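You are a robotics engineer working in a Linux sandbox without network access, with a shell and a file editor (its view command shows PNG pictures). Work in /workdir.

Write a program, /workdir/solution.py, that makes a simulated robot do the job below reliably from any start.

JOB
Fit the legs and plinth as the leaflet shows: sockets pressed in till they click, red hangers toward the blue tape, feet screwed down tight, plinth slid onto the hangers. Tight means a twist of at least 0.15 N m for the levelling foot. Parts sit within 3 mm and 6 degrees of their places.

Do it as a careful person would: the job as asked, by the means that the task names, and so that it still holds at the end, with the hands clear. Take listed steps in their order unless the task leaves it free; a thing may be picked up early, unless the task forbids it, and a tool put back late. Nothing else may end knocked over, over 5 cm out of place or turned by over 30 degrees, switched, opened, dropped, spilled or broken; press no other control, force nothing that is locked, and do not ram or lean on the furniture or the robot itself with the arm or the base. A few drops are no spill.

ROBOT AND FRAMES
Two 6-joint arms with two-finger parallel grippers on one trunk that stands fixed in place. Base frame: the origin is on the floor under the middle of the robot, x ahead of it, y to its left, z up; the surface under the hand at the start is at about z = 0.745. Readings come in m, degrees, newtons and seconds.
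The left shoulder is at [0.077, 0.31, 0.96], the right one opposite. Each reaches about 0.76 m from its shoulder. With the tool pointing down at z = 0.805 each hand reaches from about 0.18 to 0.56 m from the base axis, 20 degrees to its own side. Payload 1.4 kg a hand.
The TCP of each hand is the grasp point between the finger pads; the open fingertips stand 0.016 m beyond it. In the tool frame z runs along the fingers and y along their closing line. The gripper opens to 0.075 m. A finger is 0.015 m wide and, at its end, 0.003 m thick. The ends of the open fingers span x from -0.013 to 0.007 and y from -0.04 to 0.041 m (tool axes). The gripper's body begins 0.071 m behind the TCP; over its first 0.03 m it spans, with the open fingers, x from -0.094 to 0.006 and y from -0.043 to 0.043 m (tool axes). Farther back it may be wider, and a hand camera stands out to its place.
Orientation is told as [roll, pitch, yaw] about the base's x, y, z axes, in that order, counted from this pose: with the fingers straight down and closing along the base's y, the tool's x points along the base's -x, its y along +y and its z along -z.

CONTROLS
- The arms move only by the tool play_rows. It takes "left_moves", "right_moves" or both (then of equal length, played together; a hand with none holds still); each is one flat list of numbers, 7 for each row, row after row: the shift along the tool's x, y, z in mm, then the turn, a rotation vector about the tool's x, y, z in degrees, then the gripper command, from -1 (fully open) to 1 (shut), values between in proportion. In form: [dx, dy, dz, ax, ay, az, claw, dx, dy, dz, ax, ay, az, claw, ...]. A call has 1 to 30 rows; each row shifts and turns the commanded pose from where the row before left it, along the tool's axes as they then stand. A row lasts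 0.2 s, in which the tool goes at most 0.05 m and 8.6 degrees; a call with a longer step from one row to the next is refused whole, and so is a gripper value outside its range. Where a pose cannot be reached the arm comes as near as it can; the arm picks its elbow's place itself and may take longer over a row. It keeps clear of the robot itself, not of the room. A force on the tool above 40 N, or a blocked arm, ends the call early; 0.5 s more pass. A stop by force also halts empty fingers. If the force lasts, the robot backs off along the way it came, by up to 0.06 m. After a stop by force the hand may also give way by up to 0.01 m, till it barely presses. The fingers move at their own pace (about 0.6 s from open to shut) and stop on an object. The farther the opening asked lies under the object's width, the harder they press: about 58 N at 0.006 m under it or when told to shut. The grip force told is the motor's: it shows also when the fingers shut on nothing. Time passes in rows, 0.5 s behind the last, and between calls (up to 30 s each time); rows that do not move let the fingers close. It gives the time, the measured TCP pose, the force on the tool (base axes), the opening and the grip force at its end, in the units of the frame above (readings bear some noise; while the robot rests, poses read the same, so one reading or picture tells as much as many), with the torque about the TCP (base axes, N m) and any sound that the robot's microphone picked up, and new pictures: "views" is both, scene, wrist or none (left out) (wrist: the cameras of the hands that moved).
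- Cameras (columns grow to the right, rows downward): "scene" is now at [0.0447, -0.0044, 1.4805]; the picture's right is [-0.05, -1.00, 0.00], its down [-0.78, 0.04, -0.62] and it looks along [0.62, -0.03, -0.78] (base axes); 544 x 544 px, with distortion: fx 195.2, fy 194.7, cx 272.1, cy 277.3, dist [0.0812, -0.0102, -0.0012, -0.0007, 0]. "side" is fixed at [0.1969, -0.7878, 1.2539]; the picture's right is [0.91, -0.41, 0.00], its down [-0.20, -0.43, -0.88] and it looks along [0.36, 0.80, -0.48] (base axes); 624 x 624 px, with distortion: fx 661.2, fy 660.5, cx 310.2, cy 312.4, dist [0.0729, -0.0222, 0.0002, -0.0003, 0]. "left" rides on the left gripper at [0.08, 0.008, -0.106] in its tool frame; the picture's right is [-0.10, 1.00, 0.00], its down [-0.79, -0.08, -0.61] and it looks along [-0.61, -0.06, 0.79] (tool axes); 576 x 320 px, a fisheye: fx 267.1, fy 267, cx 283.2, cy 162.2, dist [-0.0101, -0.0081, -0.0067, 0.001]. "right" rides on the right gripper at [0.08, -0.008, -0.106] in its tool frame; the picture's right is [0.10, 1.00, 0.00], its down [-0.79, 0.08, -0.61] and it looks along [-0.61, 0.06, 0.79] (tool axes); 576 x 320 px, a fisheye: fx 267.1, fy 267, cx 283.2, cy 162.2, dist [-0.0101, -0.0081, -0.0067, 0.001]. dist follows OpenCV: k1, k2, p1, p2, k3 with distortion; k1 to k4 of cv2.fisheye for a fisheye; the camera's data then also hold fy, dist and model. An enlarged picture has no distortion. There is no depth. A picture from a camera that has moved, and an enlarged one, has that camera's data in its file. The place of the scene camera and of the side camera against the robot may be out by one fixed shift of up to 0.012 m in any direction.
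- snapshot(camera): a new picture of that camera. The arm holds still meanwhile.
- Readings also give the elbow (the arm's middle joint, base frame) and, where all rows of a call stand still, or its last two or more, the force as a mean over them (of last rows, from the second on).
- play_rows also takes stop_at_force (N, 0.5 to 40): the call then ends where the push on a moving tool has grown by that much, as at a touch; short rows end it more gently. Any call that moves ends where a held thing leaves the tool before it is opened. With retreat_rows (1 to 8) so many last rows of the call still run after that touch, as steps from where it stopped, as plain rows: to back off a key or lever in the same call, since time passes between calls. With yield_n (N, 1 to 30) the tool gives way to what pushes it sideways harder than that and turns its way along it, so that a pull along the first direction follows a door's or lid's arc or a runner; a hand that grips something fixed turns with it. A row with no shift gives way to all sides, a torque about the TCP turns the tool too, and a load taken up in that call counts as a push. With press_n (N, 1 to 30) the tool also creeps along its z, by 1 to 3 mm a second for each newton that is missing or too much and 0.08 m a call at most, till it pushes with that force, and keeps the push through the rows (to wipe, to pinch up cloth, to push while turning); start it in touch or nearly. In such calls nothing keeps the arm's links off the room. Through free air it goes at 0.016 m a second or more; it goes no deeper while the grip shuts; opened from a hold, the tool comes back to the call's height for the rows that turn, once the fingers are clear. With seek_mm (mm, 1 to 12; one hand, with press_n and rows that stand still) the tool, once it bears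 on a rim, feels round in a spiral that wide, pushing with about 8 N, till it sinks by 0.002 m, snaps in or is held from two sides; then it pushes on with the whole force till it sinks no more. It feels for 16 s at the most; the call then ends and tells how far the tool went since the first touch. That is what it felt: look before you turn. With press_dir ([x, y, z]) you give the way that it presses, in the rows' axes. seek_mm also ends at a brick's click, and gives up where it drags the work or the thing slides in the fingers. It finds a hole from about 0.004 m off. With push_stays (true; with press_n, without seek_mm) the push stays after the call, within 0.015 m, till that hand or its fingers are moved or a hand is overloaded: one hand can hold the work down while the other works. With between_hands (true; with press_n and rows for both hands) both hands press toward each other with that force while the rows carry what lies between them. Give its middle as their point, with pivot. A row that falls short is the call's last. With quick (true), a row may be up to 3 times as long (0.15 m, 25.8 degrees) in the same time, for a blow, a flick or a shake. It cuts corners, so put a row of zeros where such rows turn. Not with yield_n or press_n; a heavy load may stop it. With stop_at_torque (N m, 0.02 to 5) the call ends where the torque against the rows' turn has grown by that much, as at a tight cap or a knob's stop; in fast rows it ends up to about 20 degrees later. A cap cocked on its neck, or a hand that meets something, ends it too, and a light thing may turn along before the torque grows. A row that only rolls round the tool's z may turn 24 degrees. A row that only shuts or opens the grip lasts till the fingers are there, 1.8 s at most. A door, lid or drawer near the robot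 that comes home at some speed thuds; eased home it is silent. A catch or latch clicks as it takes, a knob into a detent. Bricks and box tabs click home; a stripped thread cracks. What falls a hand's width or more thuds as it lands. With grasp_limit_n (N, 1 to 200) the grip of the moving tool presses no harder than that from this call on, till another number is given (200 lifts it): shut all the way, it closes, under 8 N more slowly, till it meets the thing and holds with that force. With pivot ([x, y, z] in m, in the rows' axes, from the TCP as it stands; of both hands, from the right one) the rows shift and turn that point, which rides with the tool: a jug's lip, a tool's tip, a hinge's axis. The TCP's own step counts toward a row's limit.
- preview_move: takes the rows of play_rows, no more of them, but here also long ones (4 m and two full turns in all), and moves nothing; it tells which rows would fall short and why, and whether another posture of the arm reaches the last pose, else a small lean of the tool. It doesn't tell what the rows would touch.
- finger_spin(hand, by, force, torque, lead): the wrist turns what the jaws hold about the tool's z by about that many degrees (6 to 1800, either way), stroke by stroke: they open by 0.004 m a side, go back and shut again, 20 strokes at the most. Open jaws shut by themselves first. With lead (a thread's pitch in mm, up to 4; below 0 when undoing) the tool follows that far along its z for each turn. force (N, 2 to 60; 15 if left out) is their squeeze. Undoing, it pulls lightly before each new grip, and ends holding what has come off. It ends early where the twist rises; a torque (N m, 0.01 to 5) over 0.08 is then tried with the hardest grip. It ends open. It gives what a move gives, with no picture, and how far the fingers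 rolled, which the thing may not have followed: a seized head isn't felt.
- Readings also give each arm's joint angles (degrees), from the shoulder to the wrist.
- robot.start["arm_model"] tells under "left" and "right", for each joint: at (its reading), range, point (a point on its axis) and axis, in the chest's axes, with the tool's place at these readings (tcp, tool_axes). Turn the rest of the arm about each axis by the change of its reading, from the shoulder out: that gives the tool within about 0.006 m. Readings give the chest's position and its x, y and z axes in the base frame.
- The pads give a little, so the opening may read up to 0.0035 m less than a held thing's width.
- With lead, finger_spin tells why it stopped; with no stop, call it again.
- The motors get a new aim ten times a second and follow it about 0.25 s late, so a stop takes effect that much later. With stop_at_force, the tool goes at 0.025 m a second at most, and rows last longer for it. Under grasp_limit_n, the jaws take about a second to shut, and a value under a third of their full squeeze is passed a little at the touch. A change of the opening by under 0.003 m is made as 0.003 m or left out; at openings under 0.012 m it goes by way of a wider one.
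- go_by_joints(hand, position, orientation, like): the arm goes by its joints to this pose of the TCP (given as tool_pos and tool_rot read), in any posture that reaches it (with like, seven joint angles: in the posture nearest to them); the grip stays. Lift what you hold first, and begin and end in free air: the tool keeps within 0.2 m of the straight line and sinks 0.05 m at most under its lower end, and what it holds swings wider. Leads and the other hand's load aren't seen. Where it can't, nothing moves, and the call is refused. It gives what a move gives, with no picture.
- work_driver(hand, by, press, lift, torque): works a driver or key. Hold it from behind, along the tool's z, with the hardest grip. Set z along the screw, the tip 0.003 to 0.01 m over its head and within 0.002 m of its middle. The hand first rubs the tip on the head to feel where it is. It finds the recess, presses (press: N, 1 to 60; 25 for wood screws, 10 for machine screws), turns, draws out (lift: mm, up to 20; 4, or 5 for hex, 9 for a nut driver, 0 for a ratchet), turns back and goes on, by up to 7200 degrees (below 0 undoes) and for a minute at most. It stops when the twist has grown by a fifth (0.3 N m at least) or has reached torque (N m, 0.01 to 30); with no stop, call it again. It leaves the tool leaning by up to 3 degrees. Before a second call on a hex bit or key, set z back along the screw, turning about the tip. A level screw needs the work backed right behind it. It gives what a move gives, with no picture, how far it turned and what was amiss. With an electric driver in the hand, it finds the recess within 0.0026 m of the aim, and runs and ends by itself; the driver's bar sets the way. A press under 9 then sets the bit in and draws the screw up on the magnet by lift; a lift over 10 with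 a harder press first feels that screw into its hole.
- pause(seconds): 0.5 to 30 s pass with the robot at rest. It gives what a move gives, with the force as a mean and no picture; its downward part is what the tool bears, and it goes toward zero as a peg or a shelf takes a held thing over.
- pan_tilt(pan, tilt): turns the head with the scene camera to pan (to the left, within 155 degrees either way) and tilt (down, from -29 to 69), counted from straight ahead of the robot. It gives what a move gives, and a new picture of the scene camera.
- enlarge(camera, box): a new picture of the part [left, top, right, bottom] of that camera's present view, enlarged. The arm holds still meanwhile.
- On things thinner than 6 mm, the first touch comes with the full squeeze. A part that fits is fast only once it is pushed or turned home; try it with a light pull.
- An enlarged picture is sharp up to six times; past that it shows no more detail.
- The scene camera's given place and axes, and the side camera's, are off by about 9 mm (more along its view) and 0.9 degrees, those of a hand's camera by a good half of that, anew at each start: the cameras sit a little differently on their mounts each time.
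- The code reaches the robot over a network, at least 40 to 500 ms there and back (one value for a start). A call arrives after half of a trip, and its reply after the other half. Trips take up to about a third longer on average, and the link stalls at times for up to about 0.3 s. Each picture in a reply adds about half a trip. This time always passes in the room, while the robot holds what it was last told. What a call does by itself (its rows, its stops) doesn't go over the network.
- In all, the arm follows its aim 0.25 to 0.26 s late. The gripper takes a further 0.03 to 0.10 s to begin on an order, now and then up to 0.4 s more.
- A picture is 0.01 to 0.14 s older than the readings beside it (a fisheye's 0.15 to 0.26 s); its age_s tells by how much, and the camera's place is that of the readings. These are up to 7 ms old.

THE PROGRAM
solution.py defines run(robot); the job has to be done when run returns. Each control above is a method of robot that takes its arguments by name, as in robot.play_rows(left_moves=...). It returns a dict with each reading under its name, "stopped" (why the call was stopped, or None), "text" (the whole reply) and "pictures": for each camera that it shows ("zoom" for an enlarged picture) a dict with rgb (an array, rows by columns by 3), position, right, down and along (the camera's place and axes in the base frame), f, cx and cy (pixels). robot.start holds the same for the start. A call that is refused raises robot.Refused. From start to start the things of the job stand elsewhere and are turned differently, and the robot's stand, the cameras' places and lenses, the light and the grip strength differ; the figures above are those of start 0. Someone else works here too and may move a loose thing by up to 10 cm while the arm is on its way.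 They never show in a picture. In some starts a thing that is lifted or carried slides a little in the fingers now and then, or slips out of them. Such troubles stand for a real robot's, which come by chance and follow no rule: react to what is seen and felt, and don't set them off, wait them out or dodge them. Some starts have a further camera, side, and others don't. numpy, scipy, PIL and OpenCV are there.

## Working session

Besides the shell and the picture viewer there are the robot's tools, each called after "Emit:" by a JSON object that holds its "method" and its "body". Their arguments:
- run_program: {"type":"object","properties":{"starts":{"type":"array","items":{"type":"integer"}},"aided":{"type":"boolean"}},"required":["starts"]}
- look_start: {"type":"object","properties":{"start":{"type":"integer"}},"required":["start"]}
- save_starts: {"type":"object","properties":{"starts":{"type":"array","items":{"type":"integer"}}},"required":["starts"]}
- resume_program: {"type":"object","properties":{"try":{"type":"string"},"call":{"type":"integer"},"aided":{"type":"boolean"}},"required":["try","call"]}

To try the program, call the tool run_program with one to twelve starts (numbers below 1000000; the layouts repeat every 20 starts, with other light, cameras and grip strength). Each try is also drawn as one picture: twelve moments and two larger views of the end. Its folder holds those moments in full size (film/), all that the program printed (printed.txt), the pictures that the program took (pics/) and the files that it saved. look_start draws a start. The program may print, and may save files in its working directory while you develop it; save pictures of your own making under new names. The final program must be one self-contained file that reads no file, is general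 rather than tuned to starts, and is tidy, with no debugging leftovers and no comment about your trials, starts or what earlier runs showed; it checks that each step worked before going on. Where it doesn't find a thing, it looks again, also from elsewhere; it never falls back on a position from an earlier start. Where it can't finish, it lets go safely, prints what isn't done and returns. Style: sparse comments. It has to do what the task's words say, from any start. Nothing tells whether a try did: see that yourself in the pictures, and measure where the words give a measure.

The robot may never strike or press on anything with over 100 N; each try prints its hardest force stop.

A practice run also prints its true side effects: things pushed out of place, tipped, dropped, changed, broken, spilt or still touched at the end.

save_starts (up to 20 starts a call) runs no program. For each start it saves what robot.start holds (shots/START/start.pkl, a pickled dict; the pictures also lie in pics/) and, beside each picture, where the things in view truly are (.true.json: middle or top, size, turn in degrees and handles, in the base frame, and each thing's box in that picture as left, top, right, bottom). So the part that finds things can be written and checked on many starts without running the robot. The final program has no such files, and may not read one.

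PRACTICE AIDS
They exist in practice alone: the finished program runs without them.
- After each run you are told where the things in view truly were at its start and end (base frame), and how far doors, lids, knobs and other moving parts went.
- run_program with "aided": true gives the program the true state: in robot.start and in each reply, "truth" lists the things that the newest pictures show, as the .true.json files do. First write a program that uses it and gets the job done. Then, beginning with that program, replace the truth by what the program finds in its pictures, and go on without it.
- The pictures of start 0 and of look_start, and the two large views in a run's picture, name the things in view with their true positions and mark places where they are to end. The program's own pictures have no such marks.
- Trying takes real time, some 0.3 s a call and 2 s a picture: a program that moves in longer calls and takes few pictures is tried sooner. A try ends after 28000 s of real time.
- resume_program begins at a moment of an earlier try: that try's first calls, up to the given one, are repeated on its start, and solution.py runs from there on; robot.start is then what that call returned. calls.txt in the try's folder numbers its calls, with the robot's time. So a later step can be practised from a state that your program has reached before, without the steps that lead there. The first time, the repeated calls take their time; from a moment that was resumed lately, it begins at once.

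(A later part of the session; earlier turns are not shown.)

```bash
cd /workdir && wc -l src/*.py && cat build.sh && cat src/a_geom.py src/d_arm.py
```

```text
  100 src/a_geom.py
  205 src/b_shapes.py
  243 src/c_vision.py
  159 src/d_arm.py
   83 src/e_kinds.py
  310 src/f_scene.py
  301 src/g_plan.py
  239 src/h_hands.py
  359 src/i_job.py
 1999 total
#!/bin/sh
# ./build.sh [extra files] : src/*.py (+ dev extras) -> solution.py
cat src/*.py "$@" > solution.py
python3 -m py_compile solution.py
"""Fits sockets, posts, hangers, feet and the plinth to an upturned unit floor."""
import itertools
import math

import cv2
import numpy as np
from scipy.optimize import least_squares
from scipy.spatial import ConvexHull
from scipy.spatial.transform import Rotation

MM = 0.001
UP = np.array([0.0, 0.0, 1.0])
TABLE_Z, TRAY_Z, BOARD_Z = 0.745, 0.754, 0.774


class Trouble(Exception):
    """A step did not work."""


# ---------------------------------------------------------------- poses

def unit(v):
    v = np.asarray(v, float)
    return v / np.maximum(np.linalg.norm(v, axis=-1, keepdims=True), 1e-12)


def size(v):
    return float(np.linalg.norm(v))


def turn(vector):
    return cv2.Rodrigues(np.asarray(vector, float))[0]


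def turn_of(R):
    return Rotation.from_matrix(R[:3, :3]).as_rotvec()


def pose(R=None, p=(0, 0, 0)):
    T = np.eye(4)
    if R is not None:
        T[:3, :3] = R[:3, :3]
    T[:3, 3] = p
    return T


def shift(x=0.0, y=0.0, z=0.0):
    return pose(None, (x, y, z))


def rot(axis, degrees):
    c, s = math.cos(math.radians(degrees)), math.sin(math.radians(degrees))
    i, j = {"x": (1, 2), "y": (2, 0), "z": (0, 1)}[axis]
    T = np.eye(4)
    T[i, i], T[i, j], T[j, i], T[j, j] = c, -s, s, c
    return T


def inv(T):
    return pose(T[:3, :3].T, -T[:3, :3].T @ T[:3, 3])


def apply(T, P):
    return np.asarray(P, float) @ T[:3, :3].T + T[:3, 3]


def moved(T, v):
    return pose(T, T[:3, 3] + v)


def raised(T, dz):
    return moved(T, UP * dz)


def nudged(T, x):
    """T shifted by x[:3] and turned about its own origin by x[3:], in the outer axes."""
    return pose(turn(x[3:]) @ T[:3, :3], T[:3, 3] + x[:3])


def offset(A, B):
    """The nudge that takes A to B."""
    return np.r_[B[:3, 3] - A[:3, 3], turn_of(B[:3, :3] @ A[:3, :3].T)]


def angle(a, b):
    return math.degrees(math.acos(np.clip(unit(a) @ unit(b), -1, 1)))


def yaw_of(T):
    return math.degrees(math.atan2(T[1, 0] - T[0, 1], T[0, 0] + T[1, 1]))


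def wrap(degrees, period=360):
    return (degrees + period / 2) % period - period / 2


def level(T):
    return pose(rot("z", yaw_of(T)), T[:3, 3])




# ---------------------------------------------------------------- the arms

SIDE = {"left": 1, "right": -1}
DOWN = np.diag([-1.0, 1, -1, 1])
UPPER_ARM, FOREARM, WRIST_LINK, WRIST_TO_TCP = 0.264, (0.245, 0.06), 0.074, (0.044, 0, 0.1663)
JOINT_LOW, JOINT_HIGH = np.array([-140, -88, 24, -88, -88, -118]), np.array([140, 118, 170, 88, 88, 118])
STIFFNESS = np.array([80, 80, 80, 9.5, 9.5, 9.5])
# Joint offsets and sag (degrees), base shift (mm), tool shift (mm) and tool turn (degrees).
ERROR_SPREAD = np.array([2, 0.7, 0.7, 2.5, 2.5, 3] + [0.01, 0.2, 0.3, 0.7, 0.7, 0.7] + [12, 12, 3] + [1] * 3 + [0.4] * 3)


def pointing(p, yaw=0.0, lean=0.0, cant=0.0):
    """A tool pose that points down, leaning its tip forward by `lean` and leftward by `cant`."""
    return pose(rot("z", yaw) @ rot("y", -lean) @ rot("x", cant) @ DOWN, p)


def links(hand, q):
    """The frames of the six joints, and the tool's."""
    steps = (shift(0.06, 0.3 * SIDE[hand], 0.96) @ rot("z", q[0]), shift(0.02) @ rot("y", q[1]),
             shift(z=UPPER_ARM) @ rot("y", q[2] - 90), shift(FOREARM[0], 0, FOREARM[1]) @ rot("y", q[3] - 90),
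             shift(z=-WRIST_LINK) @ rot("x", q[4]), DOWN @ rot("z", q[5]), shift(*WRIST_TO_TCP))
    return list(itertools.accumulate(steps, np.matmul))


def joints(hand, T):
    """Joint angles for one tool pose or a stack of them; beyond reach the elbow is straight."""
    x, y, z, p = (T[..., :3, i] for i in range(4))
    w = p - T[..., :3, :3] @ WRIST_TO_TCP - [0.06, 0.3 * SIDE[hand], 0.96]
    azimuth = np.arctan2(w[..., 1], w[..., 0])
    c, s = np.cos(azimuth), np.sin(azimuth)
    across = [v[..., 1] * c - v[..., 0] * s for v in (x, y, z)]
    lean = np.arctan2(z[..., 0] * c + z[..., 1] * s, -z[..., 2])
    out = np.hypot(w[..., 0], w[..., 1]) - 0.02 - WRIST_LINK * np.sin(lean)
    up = w[..., 2] + WRIST_LINK * np.cos(lean)
    a, b, d = UPPER_ARM, math.hypot(*FOREARM), np.hypot(out, up)
    shoulder = np.arctan2(out, up) - np.arccos(np.clip((a * a + d * d - b * b) / (2 * a * d), -1, 1))
    elbow = math.atan2(FOREARM[1], FOREARM[0]) + np.arccos(np.clip((d * d - a * a - b * b) / (2 * a * b), -1, 1))
    return np.degrees(np.stack([azimuth, shoulder, elbow, math.pi - lean - shoulder - elbow,
                                np.arcsin(np.clip(across[2], -1, 1)), np.arctan2(across[0], across[1])], -1))


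def joint_axes(frames):
    return np.array([F[:3, i] for F, i in zip(frames, (2, 1, 1, 1, 0, 2))]), np.array([F[:3, 3] for F in frames[:6]])


def torques(frames, force, at, twist=(0, 0, 0)):
    """What each joint has to give for a force through a point of the tool, and a twist."""
    axes, points = joint_axes(frames)
    return (axes * (np.cross(apply(frames[6], at) - points, force) + twist)).sum(1)


def slack(q):
    """Degrees to the nearest joint limit."""
    return np.minimum(q - JOINT_LOW, JOINT_HIGH - q).min(-1)


def line(A, B, step=30 * MM, degrees=7):
    x = offset(A, B)
    n = max(1, math.ceil(max(size(x[:3]) / step, math.degrees(size(x[3:])) / degrees)))
    return [nudged(A, x * (i + 1) / n) for i in range(n)]


def opening(width):
    return float(np.clip(1 - width / 0.0375, -1, 1))


class Arm:
    """One arm. Poses are true ones in the room unless they are called read or ordered."""

    def __init__(self, robot, hand):
        self.robot, self.hand, self.claw = robot, hand, -1.0
        self.errors, self.sightings = np.zeros(len(ERROR_SPREAD)), []
        self.note(robot.start)
        self.ordered, self.lens = self.read, robot.start["pictures"][hand]
        self.mount = inv(self.read) @ camera_pose(self.lens)

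    def note(self, reply):
        R = Rotation.from_euler("xyz", reply[self.hand + "_tool_rot"], degrees=True).as_matrix()
        self.read = pose(R, reply[self.hand + "_tool_pos"]) @ DOWN
        self.width, self.reply = reply[self.hand + "_width"], reply
        self.force = np.array(reply.get(self.hand + "_mean force", reply[self.hand + "_ft_force"]))

    def true(self, read, errors=None):
        e = self.errors if errors is None else errors
        q = joints(self.hand, read)
        frames = links(self.hand, q)
        lever = torques(frames, UP, (-0.04, 0, -0.11))
        bent = links(self.hand, q + e[:6] + e[6:12] * lever * 10)[6]
        return moved(nudged(read, offset(frames[6], bent)), e[12:15] * MM) @ pose(turn(np.radians(e[18:])), e[15:18] * MM)

    def aim(self, T):
        """The reading at which the tool truly is at T."""
        read = T
        for _ in range(3):
            read = nudged(read, offset(self.true(read), T))
        return read

    @property
    def pose(self):
        return self.true(self.read)

    def learn(self, seen, known):
        """Refines the errors from a thing whose pose is known and has just been seen."""
        self.sightings.append((self.read, known @ inv(seen) @ self.pose))
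        scatter = np.r_[[1.2 * MM] * 3, np.radians([0.3] * 3)]

        def misses(x):
            return np.concatenate([x] + [offset(self.true(read, x * ERROR_SPREAD), T) / scatter
                                         for read, T in self.sightings])

        best = least_squares(misses, self.errors / ERROR_SPREAD, loss="soft_l1", f_scale=2, max_nfev=12)
        self.errors = best.x * ERROR_SPREAD

    def look(self, points):
        return enlarged(self.robot, self.hand, self.lens, self.pose @ self.mount, points, 190)

    def blocker(self):
        return hand_solids(self.width), self.pose, 1 * MM

    def play(self, orders, **options):
        """Runs through ordered poses, one a row. Returns why it stopped, if it did."""
        orders = [T for A, B in zip([self.ordered] + orders, orders) for T in line(A, B, 48 * MM, 8.4)]
        for i in range(0, len(orders), 30):
            rows = []
            for T in orders[i:i + 30]:
                step, self.ordered = inv(self.ordered) @ T, T
                rows += [*step[:3, 3] / MM, *np.degrees(turn_of(step)), self.claw]
            reply = self.robot.play_rows(**{self.hand + "_moves": [float(v) for v in rows]}, **options)
            self.note(reply)
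            if reply["stopped"] or "out of reach" in reply["text"]:
                self.ordered = self.read
                return reply["stopped"] or "out of reach"
        return None

    def swing(self, start, goal):
        """Ordered poses that lead from one to another by the joints, where the arm is never out of reach."""
        a, b = joints(self.hand, start), joints(self.hand, goal)
        stops = [links(self.hand, a + (b - a) * t)[6] for t in np.linspace(0, 1, 2 + int(np.abs(b - a).max() / 7.5))[1:-1]]
        return stops + [goal]

    def pushing(self, order, force, at=(0, 0, 0), twist=(0, 0, 0)):
        """The order under which the soft joints, held at `order`, give just this force and twist."""
        q = joints(self.hand, order)
        return links(self.hand, q + np.degrees(torques(links(self.hand, q), force, at, twist) / STIFFNESS))[6]

    def settle(self, T, tolerance=1.0 * MM, tries=3):
        """Works off what the soft joints leave between the reading and T."""
        goal = self.aim(T)
        for _ in range(tries):
            miss = offset(self.read, goal)
            if size(miss[:3]) < tolerance and size(miss[3:]) < 12 * tolerance:
                break
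            self.play(line(self.ordered, nudged(self.ordered, miss)))

    def grip(self, width, **options):
        self.claw = opening(width)
        self.play([self.ordered] * 3, **options)
```

```bash
cd /workdir && cat src/e_kinds.py src/h_hands.py
```

```text
# ---------------------------------------------------------------- the kinds of things

def about(T, point):
    """The turn T made about a point (mm) instead of the origin."""
    p = np.array(point) * MM
    return pose(None, p) @ T @ pose(None, -p)


class Kind:
    """bulk: boxes x0, x1, y0, y1, z0, z1, rounded upright edges (mm). rests: how it can lie, the usual way first.
    same: turns that leave it as it is."""

    def __init__(self, name, shape, bulk, number=1, colour=None, rests=(), same=(np.eye(4),)):
        self.name, self.shape, self.number, self.colour = name, shape, number, colour
        self.rests, self.same = list(rests), np.array(same)
        bulk = np.array(bulk, float) * MM
        self.boxes = [(np.mean(b[:6].reshape(3, 2), 1), np.diff(b[:6].reshape(3, 2))[:, 0] / 2 - [b[6], b[6], 0], b[6])
                      for b in bulk]

    def lying(self, rest, step):
        """All the different ways of lying as `rest` does, at yaw steps of about `step` degrees."""
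        upright = abs(rest[2, 2]) > 0.99
        period = 360 / len(self.same) if upright and self.same[-1][2, 2] > 0 else 360
        return [rot("z", yaw) @ rest for yaw in np.arange(0, period, step)]


def spun(n):
    return [rot("z", 360 * i / n) for i in range(n)]


SOCKET = Kind("socket", socket_shape(), [(-25, 25, -25, 25, -10, 3.9, 0), (-17.25, 17.25, -17.25, 17.25, 0, 25.8, 0)], 4, "grey",
              [np.eye(4), rot("y", 109.5), rot("y", 180)], spun(4))
POST = Kind("post", post_shape(), [(-13, 13, -13, 13, 0, 78, 0)], 4, "grey",
            [np.eye(4), rot("y", 90), rot("y", 180)], spun(4))
HANGER = Kind("hanger", hanger_shape(), [(-17.45, 17.45, -17.45, 17.45, 0, 16, 0), (-13.8, 13.8, 17, 32.8, 0, 16, 0)], 2, "red",
              [np.eye(4), rot("y", 90), rot("x", 90), rot("x", -90)], [np.eye(4), about(rot("y", 180), (0, 0, 8))])
FOOT = Kind("foot", foot_shape(), [(-21.2, 21.2, -21.2, 21.2, 14, 28.8, 21.2), (-7.5, 7.5, -7.5, 7.5, 0, 14, 7.5)], 4, "grey",
            [np.eye(4), rot("y", 45), rot("y", 90), rot("y", 180)], spun(24))
PLINTH = Kind("plinth", plinth_shape(), [(-134, 134, 0, 16, 0, 88, 0), (67, 103, -8.3, 0, 22, 50, 0), (-103, -67, -8.3, 0, 22, 50, 0)],
              1, "green", [np.eye(4), rot("x", 90), rot("x", -90)])
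PARTS = (SOCKET, POST, HANGER, FOOT, PLINTH)
BOARD = Kind("floor", board_shape(), [(-134, 134, -120, 120, -20, 0, 0)])
TRAY = tray_shape()
TRAY = Kind("tray", TRAY, [(*np.c_[c.min(0), c.max(0)].ravel() / MM, 0) for c in TRAY.boxes])
LEAFLET = Kind("leaflet", leaflet_shape(), [(0, 300, -210, 210, -5, 0, 0)])


def nearest_alike(kind, T, like):
    """Of the poses that are all one to the part at T, that nearest to `like`."""
    if kind is FOOT:
        axis = np.cross(like[:3, 2], T[:3, 2])
        return pose(turn(unit(axis) * math.radians(angle(like[:3, 2], T[:3, 2]))) @ like[:3, :3], T[:3, 3])
    return max(T @ kind.same, key=lambda F: np.trace(F[:3, :3] @ like[:3, :3].T))


class Thing:
    def __init__(self, kind, T):
        self.kind, self.T, self.place = kind, T, None

    @property
    def middle(self):
        return apply(self.T, self.kind.shape.middle)

    def blocker(self, grow=0.5 * MM):
        return self.kind.shape.solids, self.T, grow


class Place:
    """Where a part belongs (T) and where it has got to (at), in the floor's axes, and what it goes onto."""

    def __init__(self, kind, seat, z, base=None):
        self.kind, self.T, self.base = kind, shift(*np.r_[seat, z] * MM), base
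        self.thing, self.at, self.done = None, self.T, False


def places():
    sockets = [Place(SOCKET, seat, 0) for seat in SEATS]
    posts = [Place(POST, seat, 3.9, socket) for seat, socket in zip(SEATS, sockets)]
    hangers = [Place(HANGER, seat, 25.8, post) for seat, post in zip(SEATS[:2], posts)]
    feet = [Place(FOOT, seat, 67.9, post) for seat, post in zip(SEATS, posts)]
    return sockets + posts + hangers + feet + [Place(PLINTH, (0, 85.35), 0)]


# ---------------------------------------------------------------- looking, taking and putting down

def viewpoint(target, distance, yaw, lean, cant):
    """The tool pose at which the hand's camera has the target just beside the fingers."""
    T = pointing((0, 0, 0), yaw, lean, cant)
    return moved(T, target - apply(T, np.array([0.08, 0, -0.106]) + distance * np.array([-0.37, 0, 0.93])))


def ready(arm):
    return pointing((0.27, 0.33 * SIDE[arm.hand], 0.98), 10 * SIDE[arm.hand], 8)


def backed(tool, distance):
    """The tool drawn up from a part, with no shift along the fingers' closing line."""
    return moved(tool, unit(UP - tool[:3, 1] * tool[2, 1]) * distance)


def standoff(thing, tool):
    """How far the tool has to rise for its fingertips to be clear of the thing."""
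    tips = apply(tool, [[7 * MM, 0, 16 * MM], [-4 * MM, 0, 16 * MM]])[:, 2].min()
    return max(35 * MM, apply(thing.T, thing.kind.shape.corners)[:, 2].max() - tips + 14 * MM)


class Hands:
    """One arm works at a time, while the other waits beside the robot."""

    def __init__(self, robot):
        self.scene = Scene(robot)
        self.arms = [Arm(robot, hand) for hand in SIDE]
        self.plan = Planner(self.scene, self.arms)
        self.arm = self.held = self.H = self.held_width = None

    def go(self, orders, **options):
        stop = self.arm.play(orders, **options)
        if self.held and self.arm.width < self.held_width - 6 * MM:
            self.held = None
            raise Trouble("the part has slipped out")
        if stop and stop != "out of reach":
            raise Trouble(stop)

    def glide(self, T, step=15 * MM):
        self.go(line(self.arm.ordered, self.arm.aim(T), step, 6))

    def outline(self):
        """Balls round the hand and what it holds."""
        balls = hand_balls(self.arm.hand, self.arm.width, max(self.arm.width, 0.0375 * (1 - self.arm.claw)))
        if self.held:
            P = apply(self.H, self.held.kind.shape.points[::5])
            balls = np.r_[balls, np.c_[P, np.zeros(len(P))]]
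        return balls

    def travel(self, goal):
        arm = self.arm
        for _ in range(3):
            up, over = self.plan.way(arm, arm.pose, goal, self.outline(), self.plan.bulk(self.held))
            start = arm.aim(up)
            self.go(line(arm.ordered, start, 25 * MM) + arm.swing(start, arm.aim(over)) + line(arm.aim(over), arm.aim(goal), 20 * MM))
            miss = offset(arm.pose, goal)
            if size(miss[:3]) < 20 * MM and size(miss[3:]) < 0.15:
                return
        raise Trouble("the arm cannot get there")

    def park(self, arm):
        side = SIDE[arm.hand]
        if arm is self.arm:
            self.travel(ready(arm))
        arm.play(arm.swing(arm.ordered, pointing((0.1, 0.53 * side, 0.98), 80 * side)))
        self.arm = None

    def use(self, arm):
        if arm is not self.arm:
            if self.arm:
                self.park(self.arm)
            arm.play(arm.swing(arm.ordered, ready(arm)))
            self.arm = arm

    def survey(self):
        if self.arm:
            self.park(self.arm)
        self.scene.survey()
        dbg_scene(self.scene)  #DBG

    def calibrate(self, arm):
        """Finds how the hand's camera sits, from the fingers, and how the arm is bent, from views of the floor."""
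        self.use(arm)
        side, board, bulk = SIDE[arm.hand], self.scene.board.T, self.plan.bulk()
        arm.errors, arm.sightings = np.zeros(len(ERROR_SPREAD)), []
        for i, (yaw, lean, dx, dy) in enumerate(((35, 20, -0.05, 0.06), (-85, 15, -0.05, 0), (-25, 38, 0.03, -0.03), (-30, 5, -0.08, 0.05))):
            changes = np.array(list(itertools.product((0, 0.04, 0.08), (0, -15, 15, 30), (0, -10, 10, 20), (0, -15, 15, -30, 30))))
            tools = np.array([viewpoint(board[:3, 3] + [dx, dy * side, 0], 0.25 + d, (yaw + y) * side, lean + a, c)
                              for d, y, a, c in changes])
            cost = np.abs(changes) @ [30, 0.05, 0.1, 0.05] + np.maximum(0, 12 - freedom(arm, tools))
            cost[bulk.room(tools, self.outline(), 0.03) < 0.028] += 50
            self.travel(tools[cost.argmin()])
            if i == 0:
                view = arm.look(around(apply(arm.pose, list(itertools.product([0], (-0.042, 0.042), (0.016, -0.02)))), 0.012))
                view.T = arm.mount
                guesses = deeper([np.eye(4)], view, 3 * MM, range(-9, 10))
                found = search(finger_shape(arm.width), guesses, [view], spread(10, 0.3), (), 16 * MM, 5)
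                dbg("fingers", view, finger_shape(arm.width), np.eye(4), found)  #DBG
                arm.mount = inv(found.T) @ arm.mount
            view = arm.look(around(apply(board, BOARD.shape.corners), 0.03))
            guesses = deeper([board @ rot("z", yaw) for yaw in (0, -3, 3, -6, 6)], view, 8 * MM)
            found = search(BOARD.shape, guesses, [view], spread(20, 4), self.blockers(self.scene.loose), 0.03, 4)
            dbg("calibrate", view, BOARD.shape, board, found)  #DBG
            if found.good(0.7):
                arm.learn(found.T, board)
        log("errors", arm.errors)  #DBG
        self.park(arm)

    def blockers(self, things):
        near = [thing.blocker() for thing in things if thing is not self.held and size(thing.middle - self.arm.pose[:3, 3]) < 0.3]
        held = [(self.held.kind.shape.solids, self.arm.pose @ self.H, 1.5 * MM)] if self.held else []
        return [self.arm.blocker()] + held + near

    def locate(self, thing):
        """Finds a loose part from the hand, and its neighbours with it."""
        scene, kind, T = self.scene, thing.kind, thing.T
        view = self.arm.look(around(apply(T, kind.shape.corners), 0.045))
        blockers = self.blockers([other for other in scene.loose + scene.fitted if other is not thing]) + [scene.leaflet.blocker()]
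        prior = spread(6, 5)
        spins = (0, -2, 2) if kind is PLINTH else (0, -10, 10)
        guesses = [about(rot("z", spin), thing.middle / MM) @ T for spin in spins] + tilts(kind, T, 9)
        found = search(kind.shape, guesses, [view], prior, blockers, 14 * MM, 5)
        if not found.good(0.82):
            turns = [R for rest in kind.rests + LEANING for R in kind.lying(rest, 15)]
            guesses = [scene.grounded(kind.shape, moved(R, thing.middle - apply(R, kind.shape.middle))) for R in turns]
            found = max(found, search(kind.shape, guesses, [view], prior, blockers, 22 * MM, 12), key=lambda f: f.support * f.good())
        dbg("locate " + kind.name, view, kind.shape, T, found, blockers)  #DBG
        if not found.good(0.7, 40):
            raise Trouble(f"the {kind.name} is not where it was")
        thing.T = nearest_alike(kind, right_way_round(kind, found.T, view, blockers), T)
        for other in scene.loose:
            if other is not thing and view.inside(view.project(other.middle)):
                blockers = self.blockers([t for t in scene.loose + scene.fitted if t is not other])
                seen = search(other.kind.shape, [other.T] + tilts(other.kind, other.T, 9), [view], prior, blockers, 8 * MM)
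                if seen.good(0.85, 60):
                    other.T = seen.T

    def take(self, move, force=200):
        """Lowers the open hand round a part that it has just seen, and grips."""
        arm, thing = self.arm, move.thing
        tool = thing.T @ move.G
        self.glide(backed(tool, standoff(thing, tool) - 10 * MM))
        arm.settle(backed(tool, standoff(thing, tool) - 10 * MM), 2 * MM, 1)
        self.go(line(arm.ordered, nudged(arm.ordered, offset(arm.pose, tool)), 10 * MM))
        arm.settle(tool, 1.2 * MM, 2)
        miss = inv(arm.pose) @ tool
        arm.grip(0, grasp_limit_n=force)
        log("  take", mmdeg(offset(np.eye(4), miss)), "width", arm.width / MM, move.width / MM)  #DBG
        if not -5 * MM < arm.width - move.width < 3 * MM or size(miss[:3, 3]) > 8 * MM:
            self.open(thing, move.width)
            raise Trouble(f"the {thing.kind.name} is not in the fingers")
        self.held, self.held_width = thing, arm.width
        self.H = moved(inv(move.G), miss[:3, 3] * [1, 0, 1])

    def hover(self, move):
        self.use(move.arm)
        self.arm.claw = opening(move.width + PLAY)
        tool = move.thing.T @ move.G
        hover = backed(tool, standoff(move.thing, tool))
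        self.travel(lifted(self.arm, hover))

    def fetch(self, move):
        """Picks up the part. Returns False if it lies so differently that the move has to be planned anew."""
        thing = move.thing
        thing.T = move.start
        self.hover(move)
        self.locate(thing)
        change = offset(move.start @ move.G, thing.T @ move.G)
        balls, bulk = hand_balls(move.arm.hand, move.width, move.width + PLAY), self.plan.bulk(thing)
        if size(change[:3]) > 12 * MM or size(change[3:]) > 0.2 or freedom(self.arm, thing.T @ move.G) < 2:
            return False
        if bulk.room(thing.T @ move.G, balls) < -2 * MM:
            return False
        self.take(move)
        tool = self.arm.pose
        self.glide(lifted(self.arm, backed(tool, 0.03)), 10 * MM)
        return True

    def in_hand(self, view):
        """Measures how the held part lies between the pads."""
        arm, shape = self.arm, self.held.kind.shape
        T, blockers = arm.pose @ self.H, [arm.blocker()]
        prior = spread([3, 0.7, 3], [0.7, 4, 0.7], arm.pose, T)
        found = search(shape, [T], [view], prior, blockers, 4 * MM)
        if not found.good(0.78):
            guesses = [arm.pose @ shift(z=dz * MM) @ about(rot("y", tilt), PAD[:3, 3] / MM) @ self.H
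                       for tilt in range(-30, 31, 6) for dz in (-6, 0, 6)]
            found = max(found, search(shape, guesses, [view], prior, blockers, 12 * MM, 8), key=lambda f: f.merit)
        dbg("in hand", view, shape, T, found, blockers)  #DBG
        if found.good(0.6):
            self.H = inv(arm.pose) @ found.T

    def held_corners(self):
        return around(apply(self.arm.pose @ self.H, self.held.kind.shape.corners), 0.012)

    def open(self, thing, width):
        """Lets go where the arm stands, with no push left in it, and draws back."""
        arm = self.arm
        arm.play(line(arm.ordered, arm.read, 10 * MM))
        self.held = None
        arm.grip(width + PLAY)
        tool = arm.pose
        clear = backed(tool, standoff(thing, tool))
        self.go(line(arm.ordered, arm.aim(backed(tool, 0.02)), 8 * MM) + line(arm.aim(backed(tool, 0.02)), arm.aim(lifted(arm, clear))))

    def put_down(self, T):
        arm, thing = self.arm, self.held
        above = raised(T, 0.03) @ inv(self.H)
        self.travel(lifted(arm, above))
        self.in_hand(arm.look(self.held_corners()))
        tool = T @ inv(self.H)
        if freedom(arm, tool) < 0 or self.plan.bulk(thing).room(tool, hand_balls(arm.hand, arm.width, arm.width)) < -4 * MM:
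            tool = arm.pose
            T = self.scene.grounded(thing.kind.shape, tool @ self.H)
            tool = T @ inv(self.H)
        self.glide(raised(tool, 7 * MM), 10 * MM)
        arm.settle(raised(tool, 7 * MM), 1.5 * MM, 2)
        down = raised(arm.ordered, -10 * MM)
        self.go(line(arm.ordered, down, 2.5 * MM) + [arm.pushing(down, -UP * 2, self.H[:3, 3])] * 2)
        log("  put down", mmdeg(offset(T, arm.pose @ self.H)))  #DBG
        thing.T = raised(arm.pose @ self.H, T[2, 3] - (arm.pose @ self.H)[2, 3])
        self.open(thing, self.held_width + 1 * MM)

    def set_aside(self):
        """Puts the held part down on a free spot, the right way up if that can be done."""
        thing, arm, bulk = self.held, self.arm, self.plan.bulk(self.held)
        kind, best = thing.kind, (np.inf, None)
        grips = Grips(kind, [arm], [(inv(self.H), arm.width, 0)])
        for rests in (kind.rests[:1], kind.rests):
            for T, cost in self.plan.spots(kind, [R for rest in rests for R in kind.lying(rest, 30)], bulk):
                rate = grips.rate(T, bulk).ravel()
                best = min(best, (rate.min() + cost, T @ kind.same[rate.argmin()]), key=lambda b: b[0])
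            if best[0] < np.inf:
                return self.put_down(best[1])
        self.put_down(self.scene.grounded(kind.shape, arm.pose @ self.H))
```

```bash
cd /workdir && cat src/i_job.py
```

```text
# ---------------------------------------------------------------- the job

# To start a part by one corner: that corner's distance from the axis and height (mm), the tilt, and how far it is set in (mm).
CORNERS = {SOCKET: (24, -10, 7, 2.2), POST: (18.4, 0, 10, 6), HANGER: (18.8, 0, 10, -5), FOOT: (7.5, 0, 10, 3)}


class Job(Hands):
    def see_board(self, view, B, wide):
        scene = self.scene
        shape, blockers = scene.assembly(), self.blockers(scene.loose)
        found = Fit(B) if wide else search(shape, [B], [view], spread(2, 0.4), blockers, 4 * MM)
        if not found.good(0.8):
            guesses = deeper([B @ rot("z", yaw) for yaw in (0, -2, 2, -5, 5)], view, 6 * MM)
            found = max(found, search(shape, guesses, [view], spread(6, [1, 1, 3]), blockers, 16 * MM, 5), key=lambda f: f.merit)
        dbg("floor", view, shape, B, found, blockers)  #DBG
        if not found.good(0.65):
            raise Trouble("the floor is not where it was")
        scene.move_board(found.T)
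        return found.T

    def see_fitted(self, view, B, place, lifts=(0,)):
        """Fits the part at a place; it may stand higher by one of the lifts (mm), and lean a little."""
        others = [(p.kind.shape.solids, B @ p.at, 0.3 * MM) for p in self.scene.places if p.thing and p is not place]
        blockers = self.blockers(self.scene.loose) + others + [(BOARD.shape.solids, B, -1 * MM)]
        guesses = [raised(B @ place.at, lift * MM) for lift in lifts]
        loose = 2.5 if place.kind is POST else 1.5
        found = search(place.kind.shape, guesses, [view], spread([1, 1, 1 + (len(lifts) > 1)], loose), blockers, 2.5 * MM, 4)
        dbg("fitted " + place.kind.name, view, place.kind.shape, B @ place.T, found, blockers)  #DBG
        return found

    def look_at(self, place, B, wide):
        seat = B @ place.T
        points = [around(seat[:3, 3] + UP * np.array([[-seat[2, 3] + BOARD_Z], [TOUCH[place.kind]]]), 0.13 if wide else 0.055),
                  around(apply(seat, place.kind.shape.corners), 0.015)]
        return self.arm.look(np.concatenate(points + ([self.held_corners()] if self.held else [])))

    def line_up(self, place, first):
        """Brings the held part just over its place by sight, and returns the pose in which it will be seated."""
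        arm, B = self.arm, self.scene.board.T
        seat = B @ place.T
        for gap in (0.028, 0.012) if first else (0.012,):
            tool = raised(seat, TOUCH[place.kind] + gap) @ inv(self.H)
            if gap > 0.02:
                self.travel(lifted(arm, tool))
            else:
                if freedom(arm, tool) < 0 or angle(tool[:3, 2], -UP) > 70:
                    raise Trouble("the part has turned in the fingers")
                self.glide(tool, 6 * MM)
                arm.settle(tool, 1 * MM, 2)
            view = self.look_at(place, B, gap > 0.02)
            self.in_hand(view)
            B = self.see_board(view, B, gap > 0.02)
            seat = B @ place.T
            if place.base:
                found = self.see_fitted(view, B, place.base)
                if not found.good(0.6, 20):
                    raise Trouble(f"the {place.base.kind.name} is not in its place")
                seat = found.T @ inv(place.base.T) @ place.T
        return seat

    def height(self, seat):
        return (inv(seat) @ self.arm.pose @ self.H)[2, 3]

    def bearing(self, start):
        """Settles at the start of a fit. Returns what makes an order from a part's pose and a force on a point of it."""
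        arm, G = self.arm, inv(self.H)
        self.glide(raised(start, 6 * MM) @ G, 8 * MM)
        self.glide(start @ G, 4 * MM)
        arm.settle(start @ G, 0.8 * MM)
        bias = offset(arm.aim(start @ G), arm.ordered) / 2
        return lambda T, force, at=(0, 0, 0): arm.pushing(nudged(arm.aim(T @ G), bias), force, apply(self.H, at))

    def start_by_corner(self, kind, seat, attempt):
        """Dips one corner in with the part tilted, draws it against the sides, and sets the part upright."""
        radius, low, tilt, inset = CORNERS[kind]

        def at(d, degrees, share, depth):
            corner = (d * radius + UP * low) * MM
            return (seat @ pose(turn(np.cross(UP, d) * math.radians(degrees)), corner - d * inset * share * MM + UP * (TOUCH[kind] - depth * MM))
                    @ pose(None, -corner))

        ways = [unit([x, y, 0]) for x, y in square(2)]
        tools = np.array([at(d, tilt, 1, -4) @ inv(self.H) for d in ways])
        cost = strain(self.arm, tools) + crowding(self.plan.bulk(self.held).room(tools, hand_balls(self.arm.hand, *[self.arm.width] * 2)) + 2 * MM)
        order = np.argsort(cost)
        d = ways[order[attempt % max(1, np.sum(cost < cost.min() + 8))]]
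        corner, side = (d * radius + UP * low) * MM, seat[:3, :3] @ d * np.sign(inset) * 2.5
        bear = self.bearing(at(d, tilt, 1, -4))
        rows = [bear(at(d, tilt, 1, depth), -UP * force, corner) for depth, force in ((-2, 0), (0, 0.5), (1.5, 1.5), (2, 2.5), (2, 2.5))]
        rows += [bear(at(d, tilt, 1 - t, 2), -UP * 2.5 + side * t, corner) for t in (0.25, 0.5, 0.75, 1, 1, 1)]
        rows += [bear(at(d, degrees, 0, 2), -UP * 4 + side, corner) for degrees in np.linspace(tilt, -1, 10)]
        rows += [bear(at(d, 0, 0, 2 + i * 0.4) @ rot("z", 1.2 * math.sin(i * 1.3)), -UP * 4 + side * (1 - i / 14), corner * (1 - i / 14))
                 for i in range(15)]
        self.go(rows)
        log("  corner", seat[:3, :3] @ d, cost, "depth", (TOUCH[kind] - self.height(seat)) / MM, mmdeg(offset(seat, self.arm.pose @ self.H)))  #DBG
        return bear

    def start_plinth(self, seat, attempt):
        """Lays the plinth against the hangers, and slides it to and fro on them till the clips drop on."""
        def at(x, y, depth):
            return seat @ shift(x * MM, y * MM, TOUCH[PLINTH] - depth * MM)

        bear, against, middle = self.bearing(at(0, 2, -5)), -seat[:3, 1] * 1.5, (0, 0, 30 * MM)
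        rows = [bear(at(0, 2 - 3.5 * t, -5 + 2 * t), against * t, middle) for t in (0.25, 0.5, 0.75, 1, 1)]
        rows += [bear(at(0, -1.5, depth), against - UP * force, middle) for depth, force in ((-1, 0.5), (1, 1.5), (3, 2.5), (4, 3), (5, 3))]
        self.go(rows)
        for span in (3, 5, 8):
            log("  plinth", (TOUCH[PLINTH] - self.height(seat)) / MM, mmdeg(offset(seat, self.arm.pose @ self.H)))  #DBG
            if self.height(seat) < TOUCH[PLINTH] - 4 * MM:
                break
            self.go([bear(at(span * math.sin(a) * (-1)**attempt, -1, 5) @ rot("y", 0.7 * math.sin(3 * a)), against * math.cos(a / 2)**2 - UP * 3, middle)
                     for a in np.linspace(0, 2 * math.pi, 25)])
        return bear

    def slide_home(self, seat, bear, force):
        """Works the part down to its seat with small wriggles."""
        spin = 0.3 if self.held.kind is PLINTH else 1.0
        heights = np.r_[np.arange(self.height(seat), -2 * MM, -2.5 * MM), [-2 * MM] * 6]
        self.go([bear(raised(seat, z) @ rot("z", spin * math.sin(i * 1.3)) @ rot("xy"[i // 4 % 2], 0.6 * math.sin(i * 1.57)), -UP * force)
                 for i, z in enumerate(heights)] + [bear(seat, -UP * force)])
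        log("  slid", mmdeg(offset(seat, self.arm.pose @ self.H)))  #DBG

    def press_home(self, seat, bear):
        """Presses harder and harder till the socket clicks. Returns whether it did."""
        arm, last, clicked = self.arm, 4, False
        for force in (14, 22, 30, 38):
            stop = arm.play([bear(seat, -UP * f) for f in np.linspace(last, force, 4)] + [bear(seat, -UP * force)] * 2)
            last, clicked = force, bool(arm.reply.get("heard"))
            log("  press", force, mmdeg(offset(seat, arm.pose @ self.H)), arm.force, stop, arm.reply.get("heard"))  #DBG
            if clicked or stop:
                break
        arm.play(line(arm.ordered, bear(seat, -UP * 2), 10 * MM, 3))
        return clicked

    def fit_held(self, place):
        arm, kind, thing = self.arm, place.kind, self.held
        for attempt in range(5):
            seat = self.line_up(place, attempt == 0)
            bear = self.start_plinth(seat, attempt) if kind is PLINTH else self.start_by_corner(kind, seat, attempt)
            if self.started(place, seat):
                break
            self.go(line(arm.ordered, arm.read) + line(arm.read, arm.aim(raised(arm.pose, 0.014)), 4 * MM))
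        else:
            raise Trouble(f"the {kind.name} does not go in")
        self.scene.loose.remove(thing)
        place.thing, thing.place, place.at = thing, place, raised(place.T, self.height(seat))
        self.push_home(place, seat, bear)

    def started(self, place, seat):
        """Whether the held part has got in, by the depth that it has reached or else by sight."""
        depth = TOUCH[place.kind] - self.height(seat)
        if depth > 6 * MM:
            return True
        B = self.scene.board.T
        view = self.look_at(place, B, False)
        self.in_hand(view)
        B = self.see_board(view, B, False)
        seen = self.see_fitted(view, B, place.base).T @ inv(place.base.T) @ place.T if place.base else B @ place.T
        x, y, z = (inv(seen) @ self.arm.pose @ self.H)[:3, 3]
        log("  started?", x / MM, y / MM, (TOUCH[place.kind] - z) / MM)  #DBG
        return z < TOUCH[place.kind] - 2 * MM and math.hypot(x, y) < 2.5 * MM

    def push_home(self, place, seat, bear):
        clicked = False
        if place.kind is SOCKET:
            clicked = self.press_home(seat, bear)
        elif place.kind is FOOT:
            spins = [s for s in range(0, 120, 6) if freedom(self.arm, raised(seat, 0.01) @ rot("z", -s) @ inv(self.H)) > 3]
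            tools = [raised(seat, 0.01) @ rot("z", -s) @ inv(self.H) for s in spins]
            room = self.plan.bulk(self.held).room(tools, hand_balls(self.arm.hand, self.arm.width, self.arm.width + PLAY))
            good = np.cumprod((room > 3 * MM) & (np.array(spins) == 6 * np.arange(len(spins))))
            self.go([bear(raised(seat, 0.008) @ rot("z", -s), -UP * 3) for s in spins[:max(1, good.sum())]])
            log("  first turn", good.sum() * 6, mmdeg(offset(seat, self.arm.pose @ self.H)), self.arm.reply.get("heard"))  #DBG
        else:
            self.slide_home(seat, bear, 4)
        place.at = raised(place.T, max(0, self.height(seat)))
        place.thing.T = self.scene.board.T @ place.at
        self.open(place.thing, self.held_width + 1 * MM)
        self.inspect(place, clicked)

    def inspect(self, place, clicked=False):
        """Looks at a part that has been let go at its place, and notes where it is and whether it is home."""
        B = self.scene.board.T
        view = self.look_at(place, B, False)
        thing, place.thing = place.thing, None
        try:
            B = self.see_board(view, B, False)
        finally:
            place.thing = thing
        high = (place.at[2, 3] - place.T[2, 3]) / MM
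        found = self.see_fitted(view, B, place, [z - high for z in {0, high, *range(2, int(high) + 8, 3)}])
        miss = offset(B @ place.T, found.T)
        lean = angle(found.T[:3, 2], B[:3, 2])
        log("  inspect", place.kind.name, mmdeg(miss), clicked)  #DBG
        if not found.good(0.6, 20) or size(miss[:2]) > 6 * MM:
            place.thing, place.at, thing.place = None, place.T, None
            raise Trouble(f"the {place.kind.name} has not stayed in its place")
        place.at = raised(place.T, miss[2])
        self.scene.move_board(B)
        if place.kind is not FOOT:
            place.done = miss[2] < (2.5 if clicked else 0.8 if place.kind is SOCKET else 1.5) * MM and lean < 4
            place.at = place.T if place.done else place.at
        return found.T

    def regrip(self, move):
        """Takes hold of a part that is at its place."""
        place = move.thing.place
        self.hover(move)
        B = self.scene.board.T
        view = self.look_at(place, B, True)
        move.thing.T = self.see_fitted(view, self.see_board(view, B, True), place).T
        self.take(move)
        return move.thing.T

    def finish(self, place):
        """Pushes again on a part that is in but not home."""
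        move = self.plan.hold_for(place.thing, fitting=True)
        if move.cost == np.inf:
            raise Trouble(f"the {place.kind.name} cannot be gripped where it is")
        seat = self.regrip(move) @ inv(place.at) @ place.T
        arm, G = self.arm, inv(self.H)
        self.push_home(place, seat, lambda T, force: arm.pushing(arm.aim(T @ G), force, self.H[:3, 3]))

    def screw(self, place):
        """Turns a foot down stroke by stroke, with a grip so light that it slips before the thread can strip."""
        foot, tight = place.thing, 0
        arm, G, span = self.plan.stroke(foot)
        if not span:
            raise Trouble("the foot cannot be turned where it is")
        foot.T = pose(None, foot.T[:3, 3])
        self.hover(Move(0, arm, foot, G=G, width=CONTACTS[FOOT][0][2] * MM))
        for stroke in range(30):
            B = self.scene.board.T
            view = self.look_at(place, B, stroke == 0)
            B = self.see_board(view, B, stroke == 0)
            found = self.see_fitted(view, B, place, (0, -1.5, -3, 2))
            if not found.good(0.5, 20):
                raise Trouble("the foot is not on its post")
            place.at = raised(place.T, (inv(B @ place.T) @ found.T)[2, 3])
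            T = pose(rot("z", 0), found.T[:3, 3])
            self.glide(T @ G, 10 * MM)
            arm.settle(T @ G, 1.5 * MM, 2)
            arm.grip(0, grasp_limit_n=10)
            before = np.array(arm.reply[arm.hand + "_ft_torque"])
            rows = [arm.pushing(arm.aim(T @ rot("z", -s) @ G), -UP * 2, inv(G)[:3, 3]) for s in np.linspace(0, span, 1 + span // 7)]
            start = arm.read
            stop = arm.play(rows, stop_at_torque=0.2)
            turned = -math.degrees(offset(start, arm.read)[5])
            log("  stroke", stroke, "gap", (place.at[2, 3] - place.T[2, 3]) / MM, "turned", turned, stop, arm.reply.get("heard"), "w", arm.width / MM, arm.reply[arm.hand + "_grip_force"], "torque", np.array(arm.reply[arm.hand + "_ft_torque"]) - before, "yaw", yaw_of(B))  #DBG
            tight = tight + 1 if stop and turned < 40 and place.at[2, 3] - place.T[2, 3] < 4 * MM else 0
            arm.play(line(arm.ordered, arm.read, 10 * MM))
            arm.grip(CONTACTS[FOOT][0][2] * MM + PLAY, grasp_limit_n=200)
            if tight >= 2:
                place.done = True
                break
            self.go([arm.aim(T @ rot("z", -s) @ G) for s in np.linspace(turned, 0, 2 + int(abs(turned) / 8))])
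        self.scene.move_board(self.scene.board.T)
        self.open(foot, CONTACTS[FOOT][0][2] * MM)

    def carry_out(self, move, place=None):
        log("MOVE", move.arm.hand, move.thing.kind.name, move.cost, move.last, move.start[:3, 3], move.goal[:3, 3], angle((move.start @ move.G)[:3, 2], -UP), angle((move.goal @ move.G)[:3, 2], -UP))  #DBG
        if self.fetch(move):
            if move.last:
                self.fit_held(place)
            else:
                self.put_down(move.goal)

    def shift_board(self):
        """Draws the floor by a fitted part to where the rest of the work is within easy reach, if it is not now."""
        scene, plan = self.scene, self.plan
        for B in plan.better_board():
            move = cheapest(plan.hold_for(thing, B) for thing in scene.fitted if thing.place.done and thing.kind in (SOCKET, POST))
            way = line(scene.board.T, B, 20 * MM)
            blocking = {thing for T in [scene.board.T] + way for thing in plan.intruders(BOARD, T, 12 * MM)}
            clearing = [plan.out_of_the_way(thing, *way) for thing in blocking]
            if move.cost == np.inf or any(m.cost == np.inf for m in clearing):
                continue
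            if clearing:
                self.carry_out(cheapest(clearing))
                return True
            log("DRAG", move.arm.hand, mmdeg(offset(scene.board.T, B)))  #DBG
            arm, start = move.arm, scene.board.T
            self.regrip(move)
            grasped = inv(scene.board.T) @ arm.pose
            self.go([arm.aim(T @ grasped) for T in line(scene.board.T, B, 5 * MM, 1.5)])
            arm.settle(B @ grasped, 4 * MM, 2)
            scene.move_board(arm.pose @ inv(grasped))
            log("  dragged", mmdeg(offset(B, scene.board.T)), arm.force)  #DBG
            self.open(move.thing, move.width)
            self.survey()
            return True
        return False

    def next_place(self):
        """Near sockets go in first, so that the floor can be drawn by them; of the other parts the far ones."""
        for kind in PARTS:
            todo = [place for place in self.scene.places if place.kind is kind and not place.done]
            if todo:
                return min(todo, key=lambda p: (self.scene.board.T @ p.T)[0, 3] * (1 if kind is SOCKET else -1) - bool(p.thing))
        return None

    def step(self, place, begun):
        if place.thing:
            return self.screw(place) if place.kind is FOOT else self.finish(place)
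        if len(self.scene.fitted) >= 2 and self.shift_board():
            return None
        move = self.plan.towards(place, begun)
        if move.cost == np.inf:
            raise Trouble(f"no {place.kind.name} can be brought to its place")
        self.carry_out(move, place)
        return move.thing

    def let_go(self):
        """After trouble: leaves the held part where it is safe, and takes the hand away."""
        if self.held and not self.held.place:
            arm = self.arm
            self.go(line(arm.ordered, arm.read) + line(arm.read, arm.aim(lifted(arm, arm.pose, arm.pose[2, 3] + 0.03)), 8 * MM))
            self.set_aside()
        elif self.held:
            self.open(self.held, self.held_width + 1 * MM)
        elif self.arm:
            self.arm.grip(self.arm.width + PLAY, grasp_limit_n=200)
            self.arm.play(line(self.arm.ordered, self.arm.aim(lifted(self.arm, self.arm.pose, self.arm.pose[2, 3] + 0.05))))

    def prepare(self):
        for arm in self.arms:
            self.park(arm)
        self.survey()
        for _ in range(3):
            before = self.scene.board.T
            for arm in self.arms:
                self.calibrate(arm)
            self.survey()
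            if size(offset(before, self.scene.board.T) * [1, 1, 1, 0.1, 0.1, 0.1]) < 3 * MM:
                return

    def work(self):
        self.prepare()
        begun, troubles, steps = None, 0, 0
        while troubles < 14 and steps < 120:
            place = self.next_place()
            if place is None:
                break
            steps += 1
            try:
                begun = self.step(place, begun)
            except Trouble as trouble:
                log("TROUBLE", trouble)  #DBG
                troubles += 1
                self.let_go()
                self.survey()
        self.survey()


def run(robot):
    job = Job(robot)
    job.work()
```

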